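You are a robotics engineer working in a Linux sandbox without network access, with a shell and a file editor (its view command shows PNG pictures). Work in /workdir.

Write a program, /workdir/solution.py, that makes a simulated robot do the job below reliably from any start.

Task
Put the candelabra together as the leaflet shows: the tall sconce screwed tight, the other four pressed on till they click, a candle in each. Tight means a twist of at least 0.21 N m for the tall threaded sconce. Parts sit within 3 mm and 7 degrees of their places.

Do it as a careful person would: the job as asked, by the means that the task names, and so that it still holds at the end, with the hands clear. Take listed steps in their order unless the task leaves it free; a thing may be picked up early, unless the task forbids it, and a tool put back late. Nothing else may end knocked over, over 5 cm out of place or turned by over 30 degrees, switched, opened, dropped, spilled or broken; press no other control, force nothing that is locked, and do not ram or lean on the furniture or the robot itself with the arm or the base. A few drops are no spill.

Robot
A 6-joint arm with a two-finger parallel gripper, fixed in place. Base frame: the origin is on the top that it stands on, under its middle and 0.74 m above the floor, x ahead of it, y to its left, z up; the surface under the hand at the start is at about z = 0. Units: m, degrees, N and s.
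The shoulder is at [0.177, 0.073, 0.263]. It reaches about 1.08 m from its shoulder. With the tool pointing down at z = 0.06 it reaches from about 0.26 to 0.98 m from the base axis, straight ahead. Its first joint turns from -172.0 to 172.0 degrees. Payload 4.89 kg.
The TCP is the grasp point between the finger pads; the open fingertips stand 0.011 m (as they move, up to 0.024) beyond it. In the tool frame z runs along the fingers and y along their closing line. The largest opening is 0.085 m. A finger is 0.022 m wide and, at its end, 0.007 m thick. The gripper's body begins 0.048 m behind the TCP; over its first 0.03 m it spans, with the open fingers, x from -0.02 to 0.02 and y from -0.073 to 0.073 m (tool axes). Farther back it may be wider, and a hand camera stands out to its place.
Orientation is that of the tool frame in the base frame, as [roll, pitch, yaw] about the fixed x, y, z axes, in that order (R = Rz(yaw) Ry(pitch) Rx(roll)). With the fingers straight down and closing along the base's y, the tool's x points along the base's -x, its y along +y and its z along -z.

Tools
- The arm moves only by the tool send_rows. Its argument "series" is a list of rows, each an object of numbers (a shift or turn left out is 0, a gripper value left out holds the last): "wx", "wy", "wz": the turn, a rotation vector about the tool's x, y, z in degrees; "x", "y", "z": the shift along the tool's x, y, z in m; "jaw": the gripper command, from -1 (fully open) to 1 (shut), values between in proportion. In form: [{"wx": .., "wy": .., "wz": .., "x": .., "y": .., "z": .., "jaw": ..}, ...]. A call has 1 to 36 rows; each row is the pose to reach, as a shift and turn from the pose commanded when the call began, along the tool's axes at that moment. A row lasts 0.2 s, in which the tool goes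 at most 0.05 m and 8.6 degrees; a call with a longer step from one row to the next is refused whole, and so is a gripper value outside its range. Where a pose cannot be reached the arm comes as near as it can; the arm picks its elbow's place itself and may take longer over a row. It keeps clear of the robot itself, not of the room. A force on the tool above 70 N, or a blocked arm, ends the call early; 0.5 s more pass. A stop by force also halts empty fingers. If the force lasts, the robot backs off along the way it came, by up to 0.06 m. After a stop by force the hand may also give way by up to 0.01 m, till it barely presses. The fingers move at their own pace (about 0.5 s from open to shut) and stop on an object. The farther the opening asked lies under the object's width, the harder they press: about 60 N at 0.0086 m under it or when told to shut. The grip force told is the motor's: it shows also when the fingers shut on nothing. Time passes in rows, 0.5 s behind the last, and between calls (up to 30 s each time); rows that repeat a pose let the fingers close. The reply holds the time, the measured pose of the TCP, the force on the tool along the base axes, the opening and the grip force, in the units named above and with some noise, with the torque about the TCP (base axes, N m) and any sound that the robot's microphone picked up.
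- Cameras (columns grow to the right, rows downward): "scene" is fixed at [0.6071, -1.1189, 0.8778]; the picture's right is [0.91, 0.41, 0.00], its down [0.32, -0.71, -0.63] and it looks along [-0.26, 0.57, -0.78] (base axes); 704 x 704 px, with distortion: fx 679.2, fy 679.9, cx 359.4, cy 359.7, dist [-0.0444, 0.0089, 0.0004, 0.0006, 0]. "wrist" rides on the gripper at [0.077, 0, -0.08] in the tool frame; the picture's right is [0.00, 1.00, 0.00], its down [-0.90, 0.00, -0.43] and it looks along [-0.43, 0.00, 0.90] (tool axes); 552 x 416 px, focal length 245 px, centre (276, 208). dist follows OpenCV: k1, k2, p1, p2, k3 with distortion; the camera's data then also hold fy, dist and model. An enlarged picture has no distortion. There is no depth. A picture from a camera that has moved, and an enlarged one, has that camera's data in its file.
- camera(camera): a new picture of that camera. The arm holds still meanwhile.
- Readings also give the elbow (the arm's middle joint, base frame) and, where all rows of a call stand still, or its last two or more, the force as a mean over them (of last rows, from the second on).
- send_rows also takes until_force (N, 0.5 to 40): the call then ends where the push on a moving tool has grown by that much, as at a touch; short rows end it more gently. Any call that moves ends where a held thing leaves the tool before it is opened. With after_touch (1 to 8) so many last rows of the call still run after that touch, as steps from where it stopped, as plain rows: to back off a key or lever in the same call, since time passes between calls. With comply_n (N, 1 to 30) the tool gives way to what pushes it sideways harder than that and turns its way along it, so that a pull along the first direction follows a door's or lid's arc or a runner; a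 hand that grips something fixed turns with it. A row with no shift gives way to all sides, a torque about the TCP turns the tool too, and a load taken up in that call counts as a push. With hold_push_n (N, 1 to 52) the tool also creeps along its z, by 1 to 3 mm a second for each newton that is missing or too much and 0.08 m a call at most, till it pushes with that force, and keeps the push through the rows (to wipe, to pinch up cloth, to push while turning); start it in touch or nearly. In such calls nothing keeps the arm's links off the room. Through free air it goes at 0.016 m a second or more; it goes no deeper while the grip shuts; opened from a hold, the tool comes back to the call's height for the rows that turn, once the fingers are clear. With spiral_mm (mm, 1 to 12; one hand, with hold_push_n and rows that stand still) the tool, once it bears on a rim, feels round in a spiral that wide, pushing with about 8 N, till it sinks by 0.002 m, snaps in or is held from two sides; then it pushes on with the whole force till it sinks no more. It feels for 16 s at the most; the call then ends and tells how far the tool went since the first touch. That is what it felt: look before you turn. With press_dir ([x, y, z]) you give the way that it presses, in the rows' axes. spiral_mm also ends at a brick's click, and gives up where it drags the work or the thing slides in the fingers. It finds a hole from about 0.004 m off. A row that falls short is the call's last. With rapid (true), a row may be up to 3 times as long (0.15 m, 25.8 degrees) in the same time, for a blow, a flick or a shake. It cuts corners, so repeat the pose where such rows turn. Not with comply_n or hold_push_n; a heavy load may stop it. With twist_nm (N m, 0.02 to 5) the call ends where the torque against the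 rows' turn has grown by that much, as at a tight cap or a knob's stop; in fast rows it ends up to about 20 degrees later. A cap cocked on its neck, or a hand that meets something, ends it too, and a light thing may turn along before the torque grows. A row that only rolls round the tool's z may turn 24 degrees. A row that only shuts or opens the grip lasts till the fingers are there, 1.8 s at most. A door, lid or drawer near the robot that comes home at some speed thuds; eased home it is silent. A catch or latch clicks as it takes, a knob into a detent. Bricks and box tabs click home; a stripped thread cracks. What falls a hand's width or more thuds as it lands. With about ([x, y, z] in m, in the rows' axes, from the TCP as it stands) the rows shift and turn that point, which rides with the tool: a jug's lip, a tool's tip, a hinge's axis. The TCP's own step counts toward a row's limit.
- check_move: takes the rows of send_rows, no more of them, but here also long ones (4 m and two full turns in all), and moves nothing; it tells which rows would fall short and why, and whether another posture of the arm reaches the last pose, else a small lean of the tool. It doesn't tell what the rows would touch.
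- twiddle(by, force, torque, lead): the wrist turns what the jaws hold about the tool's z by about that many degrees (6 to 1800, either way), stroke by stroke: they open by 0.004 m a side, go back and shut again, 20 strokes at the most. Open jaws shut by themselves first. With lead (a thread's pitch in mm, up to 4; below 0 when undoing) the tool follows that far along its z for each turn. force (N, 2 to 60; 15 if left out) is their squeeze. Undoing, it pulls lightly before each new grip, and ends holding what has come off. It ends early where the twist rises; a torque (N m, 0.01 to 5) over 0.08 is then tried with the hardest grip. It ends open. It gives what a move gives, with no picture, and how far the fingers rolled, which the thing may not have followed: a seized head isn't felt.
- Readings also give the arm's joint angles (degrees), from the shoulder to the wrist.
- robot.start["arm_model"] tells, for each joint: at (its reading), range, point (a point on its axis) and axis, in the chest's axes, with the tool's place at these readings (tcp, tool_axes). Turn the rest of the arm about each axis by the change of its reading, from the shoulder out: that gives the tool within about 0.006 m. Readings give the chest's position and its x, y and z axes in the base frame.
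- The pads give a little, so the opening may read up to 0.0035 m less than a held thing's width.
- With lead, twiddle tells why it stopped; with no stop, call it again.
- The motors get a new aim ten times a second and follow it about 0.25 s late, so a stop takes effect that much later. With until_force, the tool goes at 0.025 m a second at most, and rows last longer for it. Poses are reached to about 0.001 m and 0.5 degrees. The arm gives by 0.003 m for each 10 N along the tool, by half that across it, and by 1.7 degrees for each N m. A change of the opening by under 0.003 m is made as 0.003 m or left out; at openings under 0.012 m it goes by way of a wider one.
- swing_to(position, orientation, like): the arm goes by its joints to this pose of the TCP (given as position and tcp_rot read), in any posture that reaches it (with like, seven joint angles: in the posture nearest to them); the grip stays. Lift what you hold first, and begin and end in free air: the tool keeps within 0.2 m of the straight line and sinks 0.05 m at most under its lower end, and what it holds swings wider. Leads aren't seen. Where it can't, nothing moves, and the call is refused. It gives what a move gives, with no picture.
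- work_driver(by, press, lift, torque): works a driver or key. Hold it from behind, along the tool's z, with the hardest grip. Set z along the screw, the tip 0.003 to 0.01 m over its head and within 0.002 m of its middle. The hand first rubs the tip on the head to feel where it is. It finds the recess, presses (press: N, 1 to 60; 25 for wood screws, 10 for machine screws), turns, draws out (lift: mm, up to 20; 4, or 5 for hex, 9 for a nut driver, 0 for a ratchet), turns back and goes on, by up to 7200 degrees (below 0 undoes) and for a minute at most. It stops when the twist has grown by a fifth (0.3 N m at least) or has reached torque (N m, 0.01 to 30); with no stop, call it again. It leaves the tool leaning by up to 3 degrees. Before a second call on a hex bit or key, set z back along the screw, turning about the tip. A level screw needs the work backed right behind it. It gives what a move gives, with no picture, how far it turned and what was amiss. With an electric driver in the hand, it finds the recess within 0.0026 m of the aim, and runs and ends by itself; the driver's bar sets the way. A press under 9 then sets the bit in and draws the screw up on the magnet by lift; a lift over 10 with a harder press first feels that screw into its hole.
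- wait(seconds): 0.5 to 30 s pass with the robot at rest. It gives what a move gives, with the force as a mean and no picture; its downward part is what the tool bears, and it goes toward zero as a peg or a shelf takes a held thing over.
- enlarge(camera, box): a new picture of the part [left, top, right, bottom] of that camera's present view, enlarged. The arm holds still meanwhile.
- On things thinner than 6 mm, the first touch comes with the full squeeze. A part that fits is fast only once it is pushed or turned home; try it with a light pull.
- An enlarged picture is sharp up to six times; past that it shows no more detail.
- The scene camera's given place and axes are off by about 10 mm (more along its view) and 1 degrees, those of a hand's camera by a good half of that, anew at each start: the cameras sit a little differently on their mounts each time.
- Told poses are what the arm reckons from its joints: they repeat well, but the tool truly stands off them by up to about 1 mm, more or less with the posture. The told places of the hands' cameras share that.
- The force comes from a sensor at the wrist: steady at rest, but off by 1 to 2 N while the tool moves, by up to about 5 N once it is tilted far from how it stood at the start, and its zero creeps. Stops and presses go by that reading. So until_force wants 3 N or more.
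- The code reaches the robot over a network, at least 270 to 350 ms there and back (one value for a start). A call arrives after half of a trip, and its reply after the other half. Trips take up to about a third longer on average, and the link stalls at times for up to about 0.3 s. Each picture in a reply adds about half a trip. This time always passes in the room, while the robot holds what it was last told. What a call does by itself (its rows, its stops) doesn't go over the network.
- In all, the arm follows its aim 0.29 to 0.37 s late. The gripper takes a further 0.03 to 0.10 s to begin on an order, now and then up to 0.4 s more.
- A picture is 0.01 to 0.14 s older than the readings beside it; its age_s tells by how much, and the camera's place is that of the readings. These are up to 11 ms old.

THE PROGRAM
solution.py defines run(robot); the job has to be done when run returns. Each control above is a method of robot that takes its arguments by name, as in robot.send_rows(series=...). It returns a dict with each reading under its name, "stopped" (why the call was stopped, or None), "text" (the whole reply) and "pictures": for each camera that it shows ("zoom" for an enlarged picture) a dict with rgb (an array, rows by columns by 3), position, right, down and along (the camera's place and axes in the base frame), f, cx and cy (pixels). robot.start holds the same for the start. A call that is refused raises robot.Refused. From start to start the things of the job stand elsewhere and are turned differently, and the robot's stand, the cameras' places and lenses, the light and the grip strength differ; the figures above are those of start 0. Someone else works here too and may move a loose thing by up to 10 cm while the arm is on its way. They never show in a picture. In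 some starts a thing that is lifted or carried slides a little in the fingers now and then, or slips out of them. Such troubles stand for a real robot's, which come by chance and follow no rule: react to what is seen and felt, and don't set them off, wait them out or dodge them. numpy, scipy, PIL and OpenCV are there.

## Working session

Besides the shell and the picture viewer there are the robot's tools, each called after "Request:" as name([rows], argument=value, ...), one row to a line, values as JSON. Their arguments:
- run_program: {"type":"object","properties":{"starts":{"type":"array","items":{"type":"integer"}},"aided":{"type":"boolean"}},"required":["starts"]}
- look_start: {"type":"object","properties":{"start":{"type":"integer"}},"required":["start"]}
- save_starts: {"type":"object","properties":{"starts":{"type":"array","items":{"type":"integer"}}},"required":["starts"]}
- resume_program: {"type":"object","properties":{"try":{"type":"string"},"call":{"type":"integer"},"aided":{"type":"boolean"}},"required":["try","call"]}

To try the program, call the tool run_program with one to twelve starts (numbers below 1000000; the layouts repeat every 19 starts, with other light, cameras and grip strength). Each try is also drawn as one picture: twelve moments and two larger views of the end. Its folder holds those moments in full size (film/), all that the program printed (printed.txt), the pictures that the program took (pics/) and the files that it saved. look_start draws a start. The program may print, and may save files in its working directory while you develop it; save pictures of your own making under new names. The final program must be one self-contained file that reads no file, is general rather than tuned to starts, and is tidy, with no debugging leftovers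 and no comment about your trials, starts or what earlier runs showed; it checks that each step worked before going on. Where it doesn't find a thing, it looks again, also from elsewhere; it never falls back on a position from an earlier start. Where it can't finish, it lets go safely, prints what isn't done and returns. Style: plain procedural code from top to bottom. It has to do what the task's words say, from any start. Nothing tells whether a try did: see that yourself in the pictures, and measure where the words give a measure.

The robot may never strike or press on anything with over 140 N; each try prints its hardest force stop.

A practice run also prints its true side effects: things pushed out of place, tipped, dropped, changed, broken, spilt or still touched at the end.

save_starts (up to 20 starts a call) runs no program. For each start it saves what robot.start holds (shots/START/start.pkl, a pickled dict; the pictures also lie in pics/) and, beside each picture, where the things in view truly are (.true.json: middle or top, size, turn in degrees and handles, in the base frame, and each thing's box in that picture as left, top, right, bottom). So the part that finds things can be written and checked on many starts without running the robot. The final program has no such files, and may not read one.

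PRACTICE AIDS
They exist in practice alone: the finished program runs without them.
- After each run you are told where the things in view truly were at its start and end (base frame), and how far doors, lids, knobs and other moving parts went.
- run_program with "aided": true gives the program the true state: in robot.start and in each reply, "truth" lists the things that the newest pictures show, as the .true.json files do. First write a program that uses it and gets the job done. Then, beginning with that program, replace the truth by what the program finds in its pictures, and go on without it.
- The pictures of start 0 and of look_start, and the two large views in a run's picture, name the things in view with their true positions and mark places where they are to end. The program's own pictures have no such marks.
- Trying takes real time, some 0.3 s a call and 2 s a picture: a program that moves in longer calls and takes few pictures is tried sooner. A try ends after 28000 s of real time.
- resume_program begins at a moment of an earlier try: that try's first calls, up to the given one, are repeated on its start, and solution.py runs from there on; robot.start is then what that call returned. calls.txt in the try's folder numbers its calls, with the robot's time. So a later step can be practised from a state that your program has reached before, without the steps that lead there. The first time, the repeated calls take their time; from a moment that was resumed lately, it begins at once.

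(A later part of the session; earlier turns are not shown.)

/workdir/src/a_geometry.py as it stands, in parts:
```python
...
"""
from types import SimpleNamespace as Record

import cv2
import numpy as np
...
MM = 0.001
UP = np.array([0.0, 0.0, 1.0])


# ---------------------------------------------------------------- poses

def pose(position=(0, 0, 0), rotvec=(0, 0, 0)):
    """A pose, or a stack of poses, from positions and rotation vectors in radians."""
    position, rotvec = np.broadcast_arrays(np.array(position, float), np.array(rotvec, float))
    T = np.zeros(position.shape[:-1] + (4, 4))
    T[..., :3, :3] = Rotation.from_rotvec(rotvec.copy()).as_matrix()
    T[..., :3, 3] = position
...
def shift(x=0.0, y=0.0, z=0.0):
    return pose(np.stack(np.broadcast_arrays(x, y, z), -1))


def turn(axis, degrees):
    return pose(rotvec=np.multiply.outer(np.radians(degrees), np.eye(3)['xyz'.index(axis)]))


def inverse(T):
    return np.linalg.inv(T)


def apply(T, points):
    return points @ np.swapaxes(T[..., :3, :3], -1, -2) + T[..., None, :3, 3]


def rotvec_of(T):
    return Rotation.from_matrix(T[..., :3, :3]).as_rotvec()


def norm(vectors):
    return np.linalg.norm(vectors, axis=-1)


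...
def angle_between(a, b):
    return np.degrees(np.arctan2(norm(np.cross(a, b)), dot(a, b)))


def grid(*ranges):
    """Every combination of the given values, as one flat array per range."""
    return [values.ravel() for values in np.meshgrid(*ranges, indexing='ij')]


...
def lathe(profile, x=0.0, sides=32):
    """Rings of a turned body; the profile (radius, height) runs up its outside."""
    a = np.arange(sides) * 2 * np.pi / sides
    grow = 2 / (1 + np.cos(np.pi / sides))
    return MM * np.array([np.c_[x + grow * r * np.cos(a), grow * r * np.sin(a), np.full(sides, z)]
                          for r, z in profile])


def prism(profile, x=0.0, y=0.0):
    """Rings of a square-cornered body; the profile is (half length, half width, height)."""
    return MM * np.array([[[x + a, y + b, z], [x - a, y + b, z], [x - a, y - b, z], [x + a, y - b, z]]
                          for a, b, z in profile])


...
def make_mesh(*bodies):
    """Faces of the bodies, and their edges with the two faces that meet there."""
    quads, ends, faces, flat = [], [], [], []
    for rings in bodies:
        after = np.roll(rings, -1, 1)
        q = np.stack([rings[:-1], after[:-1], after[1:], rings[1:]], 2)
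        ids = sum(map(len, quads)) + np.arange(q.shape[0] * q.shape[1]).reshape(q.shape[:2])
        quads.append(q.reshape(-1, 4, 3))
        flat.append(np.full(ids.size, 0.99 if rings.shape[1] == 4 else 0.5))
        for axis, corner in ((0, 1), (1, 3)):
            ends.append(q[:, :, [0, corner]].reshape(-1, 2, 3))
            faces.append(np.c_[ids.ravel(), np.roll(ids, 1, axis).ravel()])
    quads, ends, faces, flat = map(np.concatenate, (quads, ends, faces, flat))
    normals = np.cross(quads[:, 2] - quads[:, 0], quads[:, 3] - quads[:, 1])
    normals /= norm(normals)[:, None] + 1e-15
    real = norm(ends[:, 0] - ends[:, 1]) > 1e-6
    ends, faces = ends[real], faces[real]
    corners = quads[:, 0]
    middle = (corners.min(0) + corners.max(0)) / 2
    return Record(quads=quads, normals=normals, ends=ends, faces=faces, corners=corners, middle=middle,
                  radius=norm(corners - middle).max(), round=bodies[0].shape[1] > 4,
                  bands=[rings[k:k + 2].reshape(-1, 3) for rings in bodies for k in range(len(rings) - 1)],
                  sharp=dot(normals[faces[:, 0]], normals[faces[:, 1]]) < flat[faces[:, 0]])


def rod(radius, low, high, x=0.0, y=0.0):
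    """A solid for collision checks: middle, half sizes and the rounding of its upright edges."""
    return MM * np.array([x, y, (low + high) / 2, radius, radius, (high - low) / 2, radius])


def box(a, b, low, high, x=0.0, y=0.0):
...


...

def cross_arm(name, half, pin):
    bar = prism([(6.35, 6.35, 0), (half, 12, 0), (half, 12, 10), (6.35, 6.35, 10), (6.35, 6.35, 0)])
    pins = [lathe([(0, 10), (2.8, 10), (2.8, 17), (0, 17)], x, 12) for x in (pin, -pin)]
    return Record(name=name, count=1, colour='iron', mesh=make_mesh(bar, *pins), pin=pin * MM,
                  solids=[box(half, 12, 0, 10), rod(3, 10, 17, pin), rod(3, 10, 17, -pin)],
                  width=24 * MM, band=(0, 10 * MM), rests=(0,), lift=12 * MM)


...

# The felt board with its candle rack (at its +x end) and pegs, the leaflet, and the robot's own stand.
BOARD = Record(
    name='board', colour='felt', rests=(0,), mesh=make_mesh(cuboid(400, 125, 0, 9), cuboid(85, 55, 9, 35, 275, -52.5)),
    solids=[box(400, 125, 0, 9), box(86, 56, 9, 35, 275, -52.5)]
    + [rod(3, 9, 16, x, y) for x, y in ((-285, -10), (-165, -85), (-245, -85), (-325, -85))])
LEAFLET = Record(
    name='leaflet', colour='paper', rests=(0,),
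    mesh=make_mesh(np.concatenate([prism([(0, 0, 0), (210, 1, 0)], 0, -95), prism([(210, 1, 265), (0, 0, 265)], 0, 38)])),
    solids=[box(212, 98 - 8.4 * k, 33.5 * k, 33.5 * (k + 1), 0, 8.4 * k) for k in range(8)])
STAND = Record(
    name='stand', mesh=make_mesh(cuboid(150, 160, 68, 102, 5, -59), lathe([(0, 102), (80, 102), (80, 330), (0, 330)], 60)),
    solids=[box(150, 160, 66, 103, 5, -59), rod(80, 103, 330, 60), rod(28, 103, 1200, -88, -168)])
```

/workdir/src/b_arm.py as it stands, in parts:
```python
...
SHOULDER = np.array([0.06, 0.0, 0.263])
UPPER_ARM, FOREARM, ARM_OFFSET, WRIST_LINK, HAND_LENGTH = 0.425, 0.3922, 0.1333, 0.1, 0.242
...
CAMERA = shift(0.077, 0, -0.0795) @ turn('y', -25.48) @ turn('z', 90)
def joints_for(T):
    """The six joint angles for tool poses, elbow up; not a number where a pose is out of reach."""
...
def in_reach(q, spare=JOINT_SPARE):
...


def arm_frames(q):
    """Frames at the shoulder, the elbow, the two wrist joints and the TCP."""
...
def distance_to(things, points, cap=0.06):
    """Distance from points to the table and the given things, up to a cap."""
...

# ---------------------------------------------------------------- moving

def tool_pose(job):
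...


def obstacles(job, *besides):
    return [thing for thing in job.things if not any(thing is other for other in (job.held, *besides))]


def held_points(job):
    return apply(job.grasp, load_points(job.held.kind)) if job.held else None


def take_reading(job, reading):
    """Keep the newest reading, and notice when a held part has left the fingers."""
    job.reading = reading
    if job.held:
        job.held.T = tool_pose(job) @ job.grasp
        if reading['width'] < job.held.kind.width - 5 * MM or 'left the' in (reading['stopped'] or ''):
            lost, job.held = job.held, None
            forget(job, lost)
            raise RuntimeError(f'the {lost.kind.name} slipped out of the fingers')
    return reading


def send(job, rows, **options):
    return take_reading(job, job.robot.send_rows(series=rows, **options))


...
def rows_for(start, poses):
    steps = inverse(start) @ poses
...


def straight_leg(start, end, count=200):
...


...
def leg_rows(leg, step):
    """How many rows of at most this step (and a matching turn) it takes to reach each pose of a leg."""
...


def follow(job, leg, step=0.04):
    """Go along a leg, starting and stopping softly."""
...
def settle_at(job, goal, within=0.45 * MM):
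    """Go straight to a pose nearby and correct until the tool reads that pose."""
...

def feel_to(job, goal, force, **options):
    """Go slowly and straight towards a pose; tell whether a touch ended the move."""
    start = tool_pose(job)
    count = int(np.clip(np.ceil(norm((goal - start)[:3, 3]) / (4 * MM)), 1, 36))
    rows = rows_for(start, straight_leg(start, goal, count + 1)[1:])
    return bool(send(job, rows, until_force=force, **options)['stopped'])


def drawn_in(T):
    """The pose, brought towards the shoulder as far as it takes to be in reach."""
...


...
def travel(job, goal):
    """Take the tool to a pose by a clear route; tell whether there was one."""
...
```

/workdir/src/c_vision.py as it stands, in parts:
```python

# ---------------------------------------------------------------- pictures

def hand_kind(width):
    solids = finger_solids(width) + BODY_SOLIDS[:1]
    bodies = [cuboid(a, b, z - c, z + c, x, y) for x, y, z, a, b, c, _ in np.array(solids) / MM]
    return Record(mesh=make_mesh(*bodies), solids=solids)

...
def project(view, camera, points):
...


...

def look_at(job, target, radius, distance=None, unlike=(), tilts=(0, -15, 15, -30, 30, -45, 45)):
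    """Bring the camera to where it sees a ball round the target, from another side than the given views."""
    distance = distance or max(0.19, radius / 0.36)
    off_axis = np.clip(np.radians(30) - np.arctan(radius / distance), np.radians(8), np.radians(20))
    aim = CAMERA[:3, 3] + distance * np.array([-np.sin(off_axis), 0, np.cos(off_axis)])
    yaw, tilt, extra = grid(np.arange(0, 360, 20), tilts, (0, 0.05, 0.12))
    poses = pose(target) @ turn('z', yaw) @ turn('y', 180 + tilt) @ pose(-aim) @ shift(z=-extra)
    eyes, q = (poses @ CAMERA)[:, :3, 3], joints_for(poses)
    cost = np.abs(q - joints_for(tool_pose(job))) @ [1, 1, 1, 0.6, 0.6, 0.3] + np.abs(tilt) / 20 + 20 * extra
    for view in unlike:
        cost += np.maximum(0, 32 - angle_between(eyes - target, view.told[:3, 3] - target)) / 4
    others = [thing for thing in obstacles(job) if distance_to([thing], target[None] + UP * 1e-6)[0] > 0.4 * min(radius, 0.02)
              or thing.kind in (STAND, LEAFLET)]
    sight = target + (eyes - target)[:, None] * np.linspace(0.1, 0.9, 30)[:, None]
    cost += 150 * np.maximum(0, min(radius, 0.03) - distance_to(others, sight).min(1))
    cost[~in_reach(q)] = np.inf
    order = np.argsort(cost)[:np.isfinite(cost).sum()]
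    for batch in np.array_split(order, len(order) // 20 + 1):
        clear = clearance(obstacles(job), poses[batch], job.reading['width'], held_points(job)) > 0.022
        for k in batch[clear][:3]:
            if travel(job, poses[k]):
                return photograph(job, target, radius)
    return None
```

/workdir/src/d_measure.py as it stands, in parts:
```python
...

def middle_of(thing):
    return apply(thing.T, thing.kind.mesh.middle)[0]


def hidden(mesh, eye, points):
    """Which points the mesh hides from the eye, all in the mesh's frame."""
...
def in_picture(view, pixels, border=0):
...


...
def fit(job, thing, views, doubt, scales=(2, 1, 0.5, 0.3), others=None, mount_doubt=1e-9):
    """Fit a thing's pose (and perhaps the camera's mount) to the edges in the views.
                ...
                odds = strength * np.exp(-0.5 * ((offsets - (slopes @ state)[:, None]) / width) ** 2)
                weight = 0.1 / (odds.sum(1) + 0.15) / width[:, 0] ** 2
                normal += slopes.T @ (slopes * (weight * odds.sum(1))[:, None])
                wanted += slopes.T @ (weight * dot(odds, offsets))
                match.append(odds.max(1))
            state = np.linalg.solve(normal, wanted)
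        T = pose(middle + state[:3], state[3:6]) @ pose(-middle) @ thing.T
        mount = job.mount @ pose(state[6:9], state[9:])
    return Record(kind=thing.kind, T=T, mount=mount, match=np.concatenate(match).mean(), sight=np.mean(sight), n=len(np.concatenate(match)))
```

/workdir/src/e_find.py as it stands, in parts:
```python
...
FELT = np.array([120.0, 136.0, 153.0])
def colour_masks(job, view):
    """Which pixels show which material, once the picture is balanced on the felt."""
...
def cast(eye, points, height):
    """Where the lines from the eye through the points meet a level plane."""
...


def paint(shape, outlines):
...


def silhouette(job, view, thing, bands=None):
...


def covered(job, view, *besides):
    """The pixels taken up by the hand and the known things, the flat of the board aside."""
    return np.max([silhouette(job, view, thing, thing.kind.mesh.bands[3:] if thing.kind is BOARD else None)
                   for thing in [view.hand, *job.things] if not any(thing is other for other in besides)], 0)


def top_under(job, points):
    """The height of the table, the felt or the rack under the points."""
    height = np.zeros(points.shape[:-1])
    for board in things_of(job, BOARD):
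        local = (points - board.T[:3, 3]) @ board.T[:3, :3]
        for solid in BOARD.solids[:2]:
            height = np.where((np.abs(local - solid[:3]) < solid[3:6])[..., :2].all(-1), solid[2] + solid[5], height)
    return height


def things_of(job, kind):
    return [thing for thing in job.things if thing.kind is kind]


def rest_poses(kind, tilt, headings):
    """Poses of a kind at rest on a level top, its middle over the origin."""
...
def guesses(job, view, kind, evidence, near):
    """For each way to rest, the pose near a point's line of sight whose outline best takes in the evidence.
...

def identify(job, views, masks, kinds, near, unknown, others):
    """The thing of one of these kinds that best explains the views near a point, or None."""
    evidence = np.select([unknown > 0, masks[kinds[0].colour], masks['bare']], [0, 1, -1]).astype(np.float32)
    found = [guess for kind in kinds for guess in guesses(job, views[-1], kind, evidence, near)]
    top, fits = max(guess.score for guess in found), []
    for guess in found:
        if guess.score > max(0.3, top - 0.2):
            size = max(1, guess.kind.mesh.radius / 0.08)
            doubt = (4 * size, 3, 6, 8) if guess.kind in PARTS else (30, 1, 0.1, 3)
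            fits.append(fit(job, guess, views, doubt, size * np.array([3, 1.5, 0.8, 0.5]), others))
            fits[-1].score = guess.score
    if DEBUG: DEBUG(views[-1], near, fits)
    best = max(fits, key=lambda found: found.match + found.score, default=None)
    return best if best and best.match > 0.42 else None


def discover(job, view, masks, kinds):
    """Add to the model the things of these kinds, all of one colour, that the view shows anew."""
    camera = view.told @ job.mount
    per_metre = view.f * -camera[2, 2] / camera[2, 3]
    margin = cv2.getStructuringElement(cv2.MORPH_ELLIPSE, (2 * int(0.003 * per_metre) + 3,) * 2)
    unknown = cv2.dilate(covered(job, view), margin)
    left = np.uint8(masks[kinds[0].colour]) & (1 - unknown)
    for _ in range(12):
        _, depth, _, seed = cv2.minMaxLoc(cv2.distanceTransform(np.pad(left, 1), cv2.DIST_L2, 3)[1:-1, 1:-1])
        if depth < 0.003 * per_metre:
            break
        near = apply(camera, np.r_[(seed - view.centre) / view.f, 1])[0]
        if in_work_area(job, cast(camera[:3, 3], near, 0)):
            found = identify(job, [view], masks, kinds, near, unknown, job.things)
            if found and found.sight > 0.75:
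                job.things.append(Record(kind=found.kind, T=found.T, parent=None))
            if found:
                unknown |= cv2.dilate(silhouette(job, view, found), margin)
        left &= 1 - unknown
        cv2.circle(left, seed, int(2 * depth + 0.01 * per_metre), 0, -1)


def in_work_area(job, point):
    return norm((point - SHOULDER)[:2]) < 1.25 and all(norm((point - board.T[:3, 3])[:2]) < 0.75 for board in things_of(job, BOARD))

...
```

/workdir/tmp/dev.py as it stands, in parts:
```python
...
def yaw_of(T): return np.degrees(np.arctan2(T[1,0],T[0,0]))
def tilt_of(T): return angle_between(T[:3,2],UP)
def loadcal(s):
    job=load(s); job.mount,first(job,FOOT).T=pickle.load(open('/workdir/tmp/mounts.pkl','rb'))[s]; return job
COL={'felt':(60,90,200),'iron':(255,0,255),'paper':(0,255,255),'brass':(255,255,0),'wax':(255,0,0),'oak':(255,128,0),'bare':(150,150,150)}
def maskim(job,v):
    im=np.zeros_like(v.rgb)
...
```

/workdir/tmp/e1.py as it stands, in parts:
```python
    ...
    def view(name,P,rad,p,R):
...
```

```bash
cd /workdir && mkdir -p bak && cp -r src bak/src0 && python3 - <<'E'
import re
p='src/a_geometry.py'; s=open(p).read()
s=s.replace('''from types import SimpleNamespace as Record

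import cv2''','''import cv2''')
s=s.replace('''UP = np.array([0.0, 0.0, 1.0])

''','''UP = np.array([0.0, 0.0, 1.0])


class Record:
    """A plain bundle of named values."""

    def __init__(self, **values):
        self.__dict__.update(values)

''',1)
s=s.replace('''def grid(*ranges):''','''def tilt_of(T):
    return angle_between(T[..., :3, 2], UP)


def grid(*ranges):''')
a=s.index('def cross_arm'); b=s.index('# The felt board with')
s=s[:a]+'''def cross_arm(name, half, pin, depth):
    bar = prism([(6.35, 6.35, 0), (half, 12, 0), (half, 12, 10), (6.35, 6.35, 10), (6.35, 6.35, 0)])
    pins = [lathe([(0, 10), (2.8, 10), (2.8, 17), (0, 17)], x, 12) for x in (pin, -pin)]
    return Record(name=name, colour='iron', holds=[(24, 0, 10)], symmetry=180, rests=(0,), depth=depth, slack=3,
                  pin=pin, mesh=make_mesh(bar, *pins),
                  solids=[box(half, 12, 0, 10), rod(3, 10, 17, pin), rod(3, 10, 17, -pin)])


# For each part: its holds (a width and the heights between which it has that width; the first is for
# fitting it), the least turn about its axis that is told apart, the tilts at which it rests on a flat
# top, how deep it goes onto its seat, and how far above the seat it may stop when it is rightly on.
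POST = Record(
    mesh=make_mesh(prism([(0, 0, 56), (6, 6, 56), (6, 6, 104), (3.5, 3.5, 108), (0, 0, 108)])))
FOOT = Record(
    name='foot', colour='iron', holds=[(12, 60, 100)], symmetry=90, rests=(0,),
    mesh=make_mesh(lathe([(0, 0), (75, 0), (75, 7.6), (45, 11), (22.5, 16.5), (11.3, 27.5), (16.9, 41.7),
                          (11.6, 49.6), (18, 52.7), (18, 56), (0, 56)], sides=48), *POST.mesh.bodies,
                   lathe([(0, 108), (4, 108), (4, 119), (3, 120), (0, 120)], sides=16)),
    solids=[rod(75, 0, 10), rod(45, 10, 17), rod(19, 17, 56), box(6, 6, 56, 120)])
LONG_ARM = cross_arm('long arm', 122, 110, 64)
SHORT_ARM = cross_arm('short arm', 88, 76, 22)
BEAD = Record(
    name='bead', colour='oak', holds=[(37.5, 6, 26)], symmetry=15, rests=(0, 90), depth=54, slack=3,
    mesh=make_mesh(lathe([(9.9, 0), (13, 0), (17.9, 8), (19.1, 16), (17.9, 24), (13, 32), (9.9, 32), (9.9, 0)])),
    solids=[rod(19.1, 0, 32)])
TALL_SCONCE = Record(
    name='tall sconce', colour='brass', holds=[(28.2, 14, 42)], symmetry=15, rests=(0, 90, 180), depth=12, slack=10,
    mesh=make_mesh(lathe([(0, 12), (5, 12), (5, 0), (11.6, 0), (11.6, 4), (14.15, 8), (14.15, 42), (11.5, 42),
                          (11.5, 21), (0, 21)])),
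    solids=[rod(14.2, 0, 42)])
DRIP_SCONCE = Record(
    name='drip sconce', colour='brass', holds=[(27.5, 13.5, 33), (45.6, 3, 22)], symmetry=15,
    rests=(0, 47, 115, 180), depth=7, slack=4,
    mesh=make_mesh(lathe([(0, 0), (11, 0), (11, 6.7), (22.8, 12), (22.8, 13), (13.6, 11), (13.6, 33), (11.85, 33),
                          (11.85, 12), (0, 12)])),
    solids=[rod(11, 0, 7), rod(17, 7, 10), rod(23, 10, 13), rod(13.7, 13, 33)])
CANDLE = Record(
    name='candle', colour='wax', holds=[(20.8, 66, 95)], symmetry=15, rests=(0, 90), depth=21, slack=4,
    mesh=make_mesh(lathe([(0, 0), (10.4, 0), (10.4, 95), (8, 100.5), (3, 104), (0, 104)])),
    solids=[rod(10.4, 0, 110)])
PARTS = (FOOT, LONG_ARM, SHORT_ARM, CANDLE, DRIP_SCONCE, TALL_SCONCE, BEAD)

'''+s[b:]
s=s.replace('''    + [rod(3, 9, 16, x, y) for x, y in ((-285, -10), (-165, -85), (-245, -85), (-325, -85))])''','''    + [rod(3, 9, 16, x, y) for x, y in ((-285, -10), (-165, -85), (-245, -85), (-325, -85))],
    holes=MM * np.array([(215, -85, 13), (275, -85, 13), (335, -85, 13), (245, -20, 13), (305, -20, 13)]))''')
s=s.replace("return Record(quads=quads, normals","return Record(bodies=bodies, quads=quads, normals")
s=s.replace('''    name='leaflet', colour='paper', rests=(0,),
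''','''    name='leaflet',
''')
open(p,'w').write(s)

p='src/b_arm.py'; s=open(p).read()
s=s.replace('''[thing for thing in job.things if not any(thing is other for other in (job.held, *besides))]''','''[thing for thing in job.things if thing not in (job.held, *besides)]''')
s=s.replace("job.held.kind.width - 5 * MM","job.held_width - 5 * MM")
s=s.replace('''    count = int(np.clip(np.ceil(norm((goal - start)[:3, 3]) / (4 * MM)), 1, 36))
    rows = rows_for(start, straight_leg(start, goal, count + 1)[1:])
    return bool(send(job, rows, until_force=force, **options)['stopped'])''','''    count = int(np.clip(np.ceil(leg_rows(np.array([start, goal]), 4 * MM)[-1]), 1, 36))
    rows = rows_for(start, straight_leg(start, goal, count + 1)[1:])
    return bool(send(job, rows, until_force=force)['stopped'])''').replace("def feel_to(job, goal, force, **options):","def feel_to(job, goal, force):")
s=s.replace('''def send(job, rows, **options):
    return take_reading(job, job.robot.send_rows(series=rows, **options))''','''def send(job, rows, **options):
    trace(job, 'send', len(rows), options)  # dev
    return take_reading(job, job.robot.send_rows(series=rows, **options))''')
s=s.replace('''    job.reading = reading
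''','''    job.reading = reading
    trace(job, 'reply')  # dev
''')
s+='''

def go_to(job, goal):
    if not travel(job, goal):
        raise RuntimeError('there is no clear route')
    settle_at(job, goal)
'''
open(p,'w').write(s)

p='src/c_vision.py'; s=open(p).read()
s=s.replace("np.radians(8), np.radians(20))","np.radians(16), np.radians(20))")
a=s.index('    others = [thing for thing in obstacles(job) if distance_to'); b=s.index('    cost[~in_reach(q)]')
s=s[:a]+'''    cost += blocked_sight(job, poses, target, min(radius, 0.03))
'''+s[b:]
s=s.replace('''def look_at(''','''def blocked_sight(job, poses, target, margin):
    """A cost for each tool pose at which a thing or the arm comes near the line from camera to target."""
    others = [thing for thing in obstacles(job)
              if thing.kind in (STAND, LEAFLET) or distance_to([thing], target[None])[0] > 8 * MM]
    line = target + ((poses @ CAMERA)[:, None, :3, 3] - target) * np.linspace(0.1, 0.9, 30)[:, None]
    upper_arm = apply(arm_frames(np.nan_to_num(joints_for(poses)))[0], np.linspace([0, 0.138, 0], [0, 0.138, UPPER_ARM], 8))
    gap = np.minimum(distance_to(others, line), norm(line[:, :, None] - upper_arm[:, None]).min(2) - 0.07)
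    return 150 * np.maximum(0, margin - gap.min(1))


def look_at(''')
open(p,'w').write(s)

p='src/d_measure.py'; s=open(p).read()
s=s.replace(", n=len(np.concatenate(match)))",")")
open(p,'w').write(s)

p='src/e_find.py'; s=open(p).read()
a=s.index('def covered('); b=s.index('def things_of')
s=s[:a]+'''def covered(job, view, *besides):
    """The pixels taken up by the hand and the known things, save the flats that others may lie on."""
    flats = {BOARD: 6, FOOT: 4}
    return np.max([silhouette(job, view, thing, flats.get(thing.kind, 0))
                   for thing in [view.hand, *job.things] if thing not in besides], 0)


def top_under(job, points):
    """The height of the table, the felt, the rack or the foot's plate under the points."""
    height = np.zeros(points.shape[:-1])
    for board in things_of(job, BOARD):
        local = (points - board.T[:3, 3]) @ board.T[:3, :3]
        for solid in BOARD.solids[:2]:
            height = np.where((np.abs(local - solid[:3]) < solid[3:6])[..., :2].all(-1), solid[2] + solid[5], height)
    return height


'''+s[b:]
open(p,'w').write(s)
E
grep -n "bands" src/*.py
```

```text
src/a_geometry.py:116:                  bands=[rings[k:k + 2].reshape(-1, 3) for rings in bodies for k in range(len(rings) - 1)],
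src/e_find.py:34:def silhouette(job, view, thing, bands=None):
src/e_find.py:36:    bands = [apply(thing.T, band) for band in bands or thing.kind.mesh.bands]
src/e_find.py:37:    return paint(view.rgb.shape[:2], [project(view, camera, band) for band in bands
src/e_find.py:90:            shadows = [(cast(eye, apply(T, band), centre[2]) - centre)[:, :2] / cell + half for band in mesh.bands]
```

```bash
cd /workdir && python3 - <<'E'
p='src/e_find.py'; s=open(p).read()
a=s.index('def silhouette('); b=s.index('def top_under')
s=s[:a]+'''def silhouette(job, view, thing, skipped=0):
    camera = view.told @ job.mount
    bands = [apply(thing.T, band) for band in thing.kind.mesh.bands[skipped:]]
    return paint(view.rgb.shape[:2], [project(view, camera, band) for band in bands
                                      if ((band - camera[:3, 3]) @ camera[:3, 2] > 0.01).any()])


def covered(job, view, colour, besides=None):
    """The pixels taken up by the hand and the known things, save flats on which this colour stands out."""
    flats = {BOARD: 3 if colour in ('oak', 'brass') else 6, FOOT: 0 if colour == 'iron' else 4}
    return np.max([silhouette(job, view, thing, flats.get(thing.kind, 0))
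                   for thing in [view.hand, *job.things] if thing is not besides], 0)


'''+s[b:]
s=s.replace("the felt, the rack or the foot's plate under","the felt or the rack under")
a=s.index('def identify(')
s=s[:a]+'''def identify(job, views, masks, kinds, near, unknown, others):
    """The thing of one of these kinds that best explains the views near a point, or None."""
    evidence = np.select([unknown > 0, masks[kinds[0].colour], masks['bare']], [0, 1, -1]).astype(np.float32)
    found = [guess for kind in kinds for guess in guesses(job, views[-1], kind, evidence, near)]
    top, fits = max(guess.score for guess in found), []
    for guess in found:
        if guess.score > max(0.3, top - 0.2):
            size = max(1, guess.kind.mesh.radius / 0.08)
            doubt = (4 * size, 3, 6, 8) if guess.kind in PARTS else (30, 1, 0.1, 3)
            fits.append(fit(job, guess, views, doubt, size * np.array([3, 1.5, 0.8, 0.5]), others))
            fits[-1].score = guess.score
    best = max(fits, key=lambda found: found.match + found.score, default=None)
    return best if best and best.match > 0.42 else None


def in_work_area(job, point):
    return norm((point - SHOULDER)[:2]) < 1.25 and all(norm((point - board.T[:3, 3])[:2]) < 0.75
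                                                       for board in things_of(job, BOARD))


def discover(job, view, masks, kinds):
    """Add to the model the things of these kinds, all of one colour, that the view shows anew."""
    camera, colour = view.told @ job.mount, kinds[0].colour
    per_metre = view.f * -camera[2, 2] / camera[2, 3]
    margin = cv2.getStructuringElement(cv2.MORPH_ELLIPSE, (2 * int(0.003 * per_metre) + 3,) * 2)
    unknown = cv2.dilate(covered(job, view, colour), margin)
    left = np.uint8(masks[colour]) & (1 - unknown)
    for _ in range(12):
        _, depth, _, seed = cv2.minMaxLoc(cv2.distanceTransform(np.pad(left, 1), cv2.DIST_L2, 3)[1:-1, 1:-1])
        if depth < 0.003 * per_metre:
            break
        near = apply(camera, np.r_[(seed - view.centre) / view.f, 1])[0]
        if in_work_area(job, cast(camera[:3, 3], near, 0)):
            found = identify(job, [view], masks, kinds, near, unknown, job.things)
            if found:
                unknown |= cv2.dilate(silhouette(job, view, found), margin)
                known = [middle_of(thing) for thing in job.things if thing.kind in kinds]
                if found.sight > (0.5 if found.kind is BOARD else 0.75) and all(
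                        norm(middle - middle_of(found)) > 0.018 for middle in known):
                    add_thing(job, found.kind, found.T)
        left &= 1 - unknown
        cv2.circle(left, seed, int(2 * depth + 0.01 * per_metre), 0, -1)
'''
s=s.replace('''def things_of(job, kind):
    return [thing for thing in job.things if thing.kind is kind]


''','')
open(p,'w').write(s)

p='src/b_arm.py'; s=open(p).read()
a=s.index('def obstacles('); b=s.index('def held_points')
s=s[:a]+s[b:]
s=s.replace('''# ---------------------------------------------------------------- moving
''','''# ---------------------------------------------------------------- the model of what is where

def add_thing(job, kind, T):
    job.things.append(Record(kind=kind, T=T, parent=None))
    return job.things[-1]


def middle_of(thing):
    return apply(thing.T, thing.kind.mesh.middle)[0]


def things_of(job, kind):
    return [thing for thing in job.things if thing.kind is kind]


def obstacles(job, *besides):
    return [thing for thing in job.things if thing not in (job.held, *besides)]


def loose_parts(job):
    return [thing for thing in obstacles(job, job.foot) if thing.kind in PARTS and not thing.parent]


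def forget(job, thing):
    """Drop a thing from the model and note where to look for it."""
    job.things.remove(thing)
    job.lost_at.append(middle_of(thing) * [1, 1, 0])


def set_pose(job, thing, T):
    """Give a thing a new pose; what sits on it goes along."""
    for child in job.things:
        if child.parent is thing:
            set_pose(job, child, T @ inverse(thing.T) @ child.T)
    thing.T = T


# ---------------------------------------------------------------- moving
''')
open(p,'w').write(s)
p='src/d_measure.py'; s=open(p).read()
s=s.replace('''def middle_of(thing):
    return apply(thing.T, thing.kind.mesh.middle)[0]


''','')
open(p,'w').write(s)
E
cat > src/f_survey.py <<'E'


def refresh(job, view):
    """Bring the model up to date with a view: drop the loose parts that are gone and add the new ones."""
    masks = colour_masks(job, view)
    shapes = {thing: silhouette(job, view, thing) for thing in [view.hand, *job.things] if thing.kind is not BOARD}
    layers = np.sum(list(shapes.values()), 0)
    for part in loose_parts(job):
        shown = (shapes[part] > 0) & (layers == 1)
        in_view = in_picture(view, project(view, view.told @ job.mount, middle_of(part)), 15)[0]
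        if in_view and shown.sum() > 0.5 * shapes[part].sum() and (
                masks['bare'][shown].mean() > max(0.5, 2 * masks[part.kind.colour][shown].mean())):
            job.things.remove(part)
    for colour in ('iron', 'wax', 'brass', 'oak'):
        discover(job, view, masks, [kind for kind in PARTS if kind.colour == colour])


def look_around(job, aim):
    view = look_at(job, aim, 0.2, 0.5)
    if view:
        refresh(job, view)


def close_views(job, target, radius, tilt_choices, distance=None):
    views = []
    for tilts in tilt_choices:
        view = look_at(job, target, radius, distance, views, tilts)
        views += [view] if view else []
    return views


def locate(job, part):
    """Measure a loose part from close by, and tell whether it is there; it may prove to be of another kind."""
    kind, target = part.kind, middle_of(part)
    views = close_views(job, target, kind.mesh.radius + 0.012, [ANY_TILT] * 2)
    if not views:
        return False
    view, others = views[-1], obstacles(job, part)
    found = identify(job, views, colour_masks(job, view), [other for other in PARTS if other.colour == kind.colour],
                     target, covered(job, view, kind.colour, part), others)
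    fits = [fit(job, part, views, (4, 3, 6, 8), (3, 1.5, 0.8, 0.5), others)] + [found] * bool(found)
    for guess in list(fits) if max(found.match for found in fits) < 0.75 else ():
        middle, level = middle_of(guess), levelled(guess.T)[:3, 1]
        ray = (view.told[:3, 3] - middle) / norm(view.told[:3, 3] - middle)
        for nearer, tipped in zip(*grid([-0.006, 0.004, 0.014], np.radians([-15, 0, 15]))):
            nudged = pose(middle + nearer * ray, tipped * level) @ pose(-middle) @ guess.T
            fits.append(fit(job, Record(kind=guess.kind, T=nudged), views, (6, 6, 10, 10), (3, 1.5, 0.8, 0.5), others))
    best = max(fits, key=lambda found: found.match)
    note(job, 'locate', best, views, len(fits))  # dev
    if best.match < 0.55 or best.sight < 0.4:
        return False
    part.kind, part.T = best.kind, best.T
    return True


def tile_aims(job, along=(-0.33, 0, 0.33), across=(0.03, -0.24)):
    """Points on and beside the board, row by row, from which all of it is seen."""
    rows = [[(x, y, 0) for x in along[::(-1) ** k]] for k, y in enumerate(across)]
    return list(apply(things_of(job, BOARD)[0].T, np.concatenate(rows)))


def find_part(job, kind):
    """A loose part of this kind, freshly measured; where none is known, look about and then farther out."""
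    aims, checked = tile_aims(job) + tile_aims(job, (-0.55, -0.18, 0.18, 0.55), (-0.42, -0.1, 0.2)), []
    for _ in range(40):
        while job.lost_at:
            look_around(job, job.lost_at.pop())
        options = [part for part in loose_parts(job) if part.kind.colour == kind.colour and part not in checked]
        if options:
            part = min(options, key=lambda part: (
                part.kind is not kind, sum(norm(middle_of(part) - spot) < 0.03 for spot in job.tried_at),
                norm(middle_of(part) - (job.foot.T if job.foot else tool_pose(job))[:3, 3])))
            checked.append(part)
            job.tried_at.append(middle_of(part))
            if not locate(job, part):
                forget(job, part)
            elif part.kind is kind:
                return part
        elif aims:
            look_around(job, aims.pop(0))
    raise RuntimeError(f'no {kind.name} was found')


def measure_foot(job):
    """Measure the foot from all round, and with it the way the camera sits on the hand."""
    foot = job.foot
    views = close_views(job, apply(foot.T, 0.04 * UP)[0], 0.095, [(0,)] * 4 + [(-25, 25)] * 4, 0.25)
    for scales in ((5, 3, 2, 1.2, 0.7), (0.7, 0.5, 0.3)):
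        found = fit(job, foot, views, (10, 10, 5, 0.01), scales, mount_doubt=0.005)
        if len(views) < 3 or found.match < 0.4:
            return False
        job.mount = found.mount
        set_pose(job, foot, found.T)
    witness = next((thing for thing in job.things if thing.parent is foot), Record(kind=POST, T=foot.T))
    fits = [fit(job, Record(kind=witness.kind, T=witness.T @ turn('z', heading)), views, (0.3, 0.3, 0.1, 8),
                (2, 1, 0.5, 0.3), obstacles(job, foot, witness) if witness.kind is POST else [])
            for heading in np.arange(-45, 45, 7.5)]
    best = max(fits, key=lambda found: found.match)
    set_pose(job, foot, foot.T @ turn('z', np.degrees(rotvec_of(inverse(witness.T) @ best.T)[2])))
    note(job, 'foot', Record(kind=FOOT, T=foot.T, match=found.match, sight=best.match), views, job.mount[:3, 3] / MM)  # dev
    return True


def follow_foot(job):
    """Measure the foot again, after finding it anew if it has been moved."""
    foot = job.foot
    for _ in range(3):
        view = look_at(job, middle_of(foot), 0.2, 0.5)
        found = view and identify(job, [view], colour_masks(job, view), [FOOT], middle_of(foot),
                                  silhouette(job, view, view.hand), [])
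        if found:
            set_pose(job, foot, pose(middle_of(found) - middle_of(foot)) @ foot.T)
        if measure_foot(job):
            return
    raise RuntimeError('the foot is not where it was')


# ---------------------------------------------------------------- the first look round

CELL, CHART_REACH = 0.01, 1.2
CHART = np.dstack([*np.meshgrid(*[np.arange(-CHART_REACH, CHART_REACH, CELL)] * 2), np.zeros((240, 240))])


def board_aims(job):
    """Where to look for the board: where the scene camera shows the most felt, then all round."""
    scene = job.robot.start['pictures']['scene']
    felt = colour_masks(job, Record(smooth=cv2.GaussianBlur(scene['rgb'].astype(np.float32), (0, 0), 2)))['felt']
    count, _, stats, middles = cv2.connectedComponentsWithStats(np.uint8(felt))
    aims = list(apply(turn('z', np.array([0, -50, 50, -100, 100])), np.array([0.55, 0, 0]))[:, 0])
    if count > 1:
        x, y = (middles[1 + stats[1:, cv2.CC_STAT_AREA].argmax()] - [scene['cx'], scene['cy']]) / scene['f']
        ahead = scene['position'] + x * scene['right'] + y * scene['down'] + scene['along']
        aims.insert(0, cast(scene['position'], ahead, 0))
    return aims


def mask_at(job, view, mask, points):
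    """A mask's values where the points appear, and whether they are in the picture and clear of the hand."""
    pixels = project(view, view.told @ job.mount, points)
    x, y = np.moveaxis(np.clip(np.rint(pixels), 0, np.array(mask.shape[::-1]) - 1).astype(int), -1, 0)
    return mask[y, x], in_picture(view, pixels) & (silhouette(job, view, view.hand)[y, x] == 0)


def leaflet_pose(job, board, views):
    """The place behind the board at which the leaflet's panel best covers the paper in the views."""
    x, y, heading = grid(np.arange(-0.25, 0.251, 0.01), np.arange(0.2, 0.401, 0.01), np.arange(-15, 16, 3))
    poses = board.T @ shift(x, y) @ turn('z', heading)
    across, up = grid([-1.1, -0.9, -0.5, 0, 0.5, 0.9, 1.1], [-0.1, 0.08, 0.3, 0.5, 0.7, 0.92, 1.1])
    points = apply(poses, np.c_[0.21 * across, -0.095 + 0.133 * up, 0.265 * up])
    inside, score = (np.abs(across) < 1) & (np.abs(up - 0.5) < 0.5), 0
    for view in views:
        paper = cv2.morphologyEx(np.uint8(colour_masks(job, view)['paper']), cv2.MORPH_CLOSE, np.ones((9, 9)))
        paper, seen = mask_at(job, view, cv2.blur(np.float32(paper), (5, 5)), points)
        score += (seen * (paper - 0.3)) @ np.where(inside, 1, -1)
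    return poses[score.argmax()]


def chart_table(job, board, views):
    """For each cell of the chart, how far it is to where the table is not seen to go on."""
    votes = 0
    for view in views:
        masks = colour_masks(job, view)
        parts = cv2.dilate(np.max([silhouette(job, view, thing) for thing in [board, *loose_parts(job)]], 0), np.ones((7, 7)))
        top, seen = mask_at(job, view, masks['bare'] | masks['oak'] | (parts > 0), CHART)
        votes += seen * np.where(top, 1.0, -0.5)
    table = cv2.morphologyEx(np.uint8(votes > 0), cv2.MORPH_CLOSE, np.ones((5, 5)))
    return CELL * cv2.distanceTransform(table & (beyond_felt(board, CHART) < 0.26), cv2.DIST_L2, 5)


def beyond_felt(board, points):
    """How far points lie outside the felt's outline; negative inside."""
    return (np.abs((points - board.T[:3, 3]) @ board.T[:3, :2]) - BOARD.solids[0][3:5]).max(-1)


def survey(job):
    """Find the board, the leaflet and the parts from above, and chart the table."""
    start = tool_pose(job)
    follow(job, straight_leg(start, drawn_in(shift(z=max(0.42 - start[2, 3], 0)) @ start)))
    for aim in board_aims(job):
        overview = look_at(job, aim, 0.6, 0.75)
        if overview:
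            discover(job, overview, colour_masks(job, overview), [BOARD])
        if things_of(job, BOARD):
            break
    else:
        raise RuntimeError('the felt board was not found')
    board = things_of(job, BOARD)[0]
    felt = colour_masks(job, overview)['felt'] & (silhouette(job, overview, board) > 0)
    job.balance = FELT / np.median(overview.smooth[felt], 0)
    leaflet = add_thing(job, LEAFLET, leaflet_pose(job, board, [overview]))
    tiles = [view for view in (look_at(job, aim, 0.2, 0.5) for aim in tile_aims(job)) if view]
    found = fit(job, board, [overview, *tiles], (30, 0.3, 0.05, 3), (15, 10, 6, 3, 2, 1), mount_doubt=0.008)
    board.T, job.mount = found.T, found.mount
    leaflet.T = leaflet_pose(job, board, [overview, *tiles])
    for hole in BOARD.holes:
        add_thing(job, CANDLE, board.T @ pose(hole))
    for view in tiles:
        refresh(job, view)
    job.table_room = chart_table(job, board, [overview, *tiles])
    note(job, 'survey', found, [overview, *tiles], [(t.kind.name, (middle_of(t) / MM).round().tolist(), round(tilt_of(t.T))) for t in job.things])  # dev
E
python3 - <<'E'
p='/workdir/src/c_vision.py'; s=open(p).read()
s=s.replace("tilts=(0, -15, 15, -30, 30, -45, 45)):","tilts=ANY_TILT):")
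s=s.replace('''-- pictures

''','''-- pictures

ANY_TILT = (0, -15, 15, -30, 30, -45, 45)


''')
open(p,'w').write(s)
p='/workdir/src/a_geometry.py'; s=open(p).read()
s=s.replace('''def grid(*ranges):''','''def levelled(T):
    """The pose turned about its own z until its y is level."""
    return T @ turn('z', np.degrees(np.arctan2(-T[2, 1], -T[2, 0])))


def grid(*ranges):''')
open(p,'w').write(s)
E
```

```text
(no output)
```

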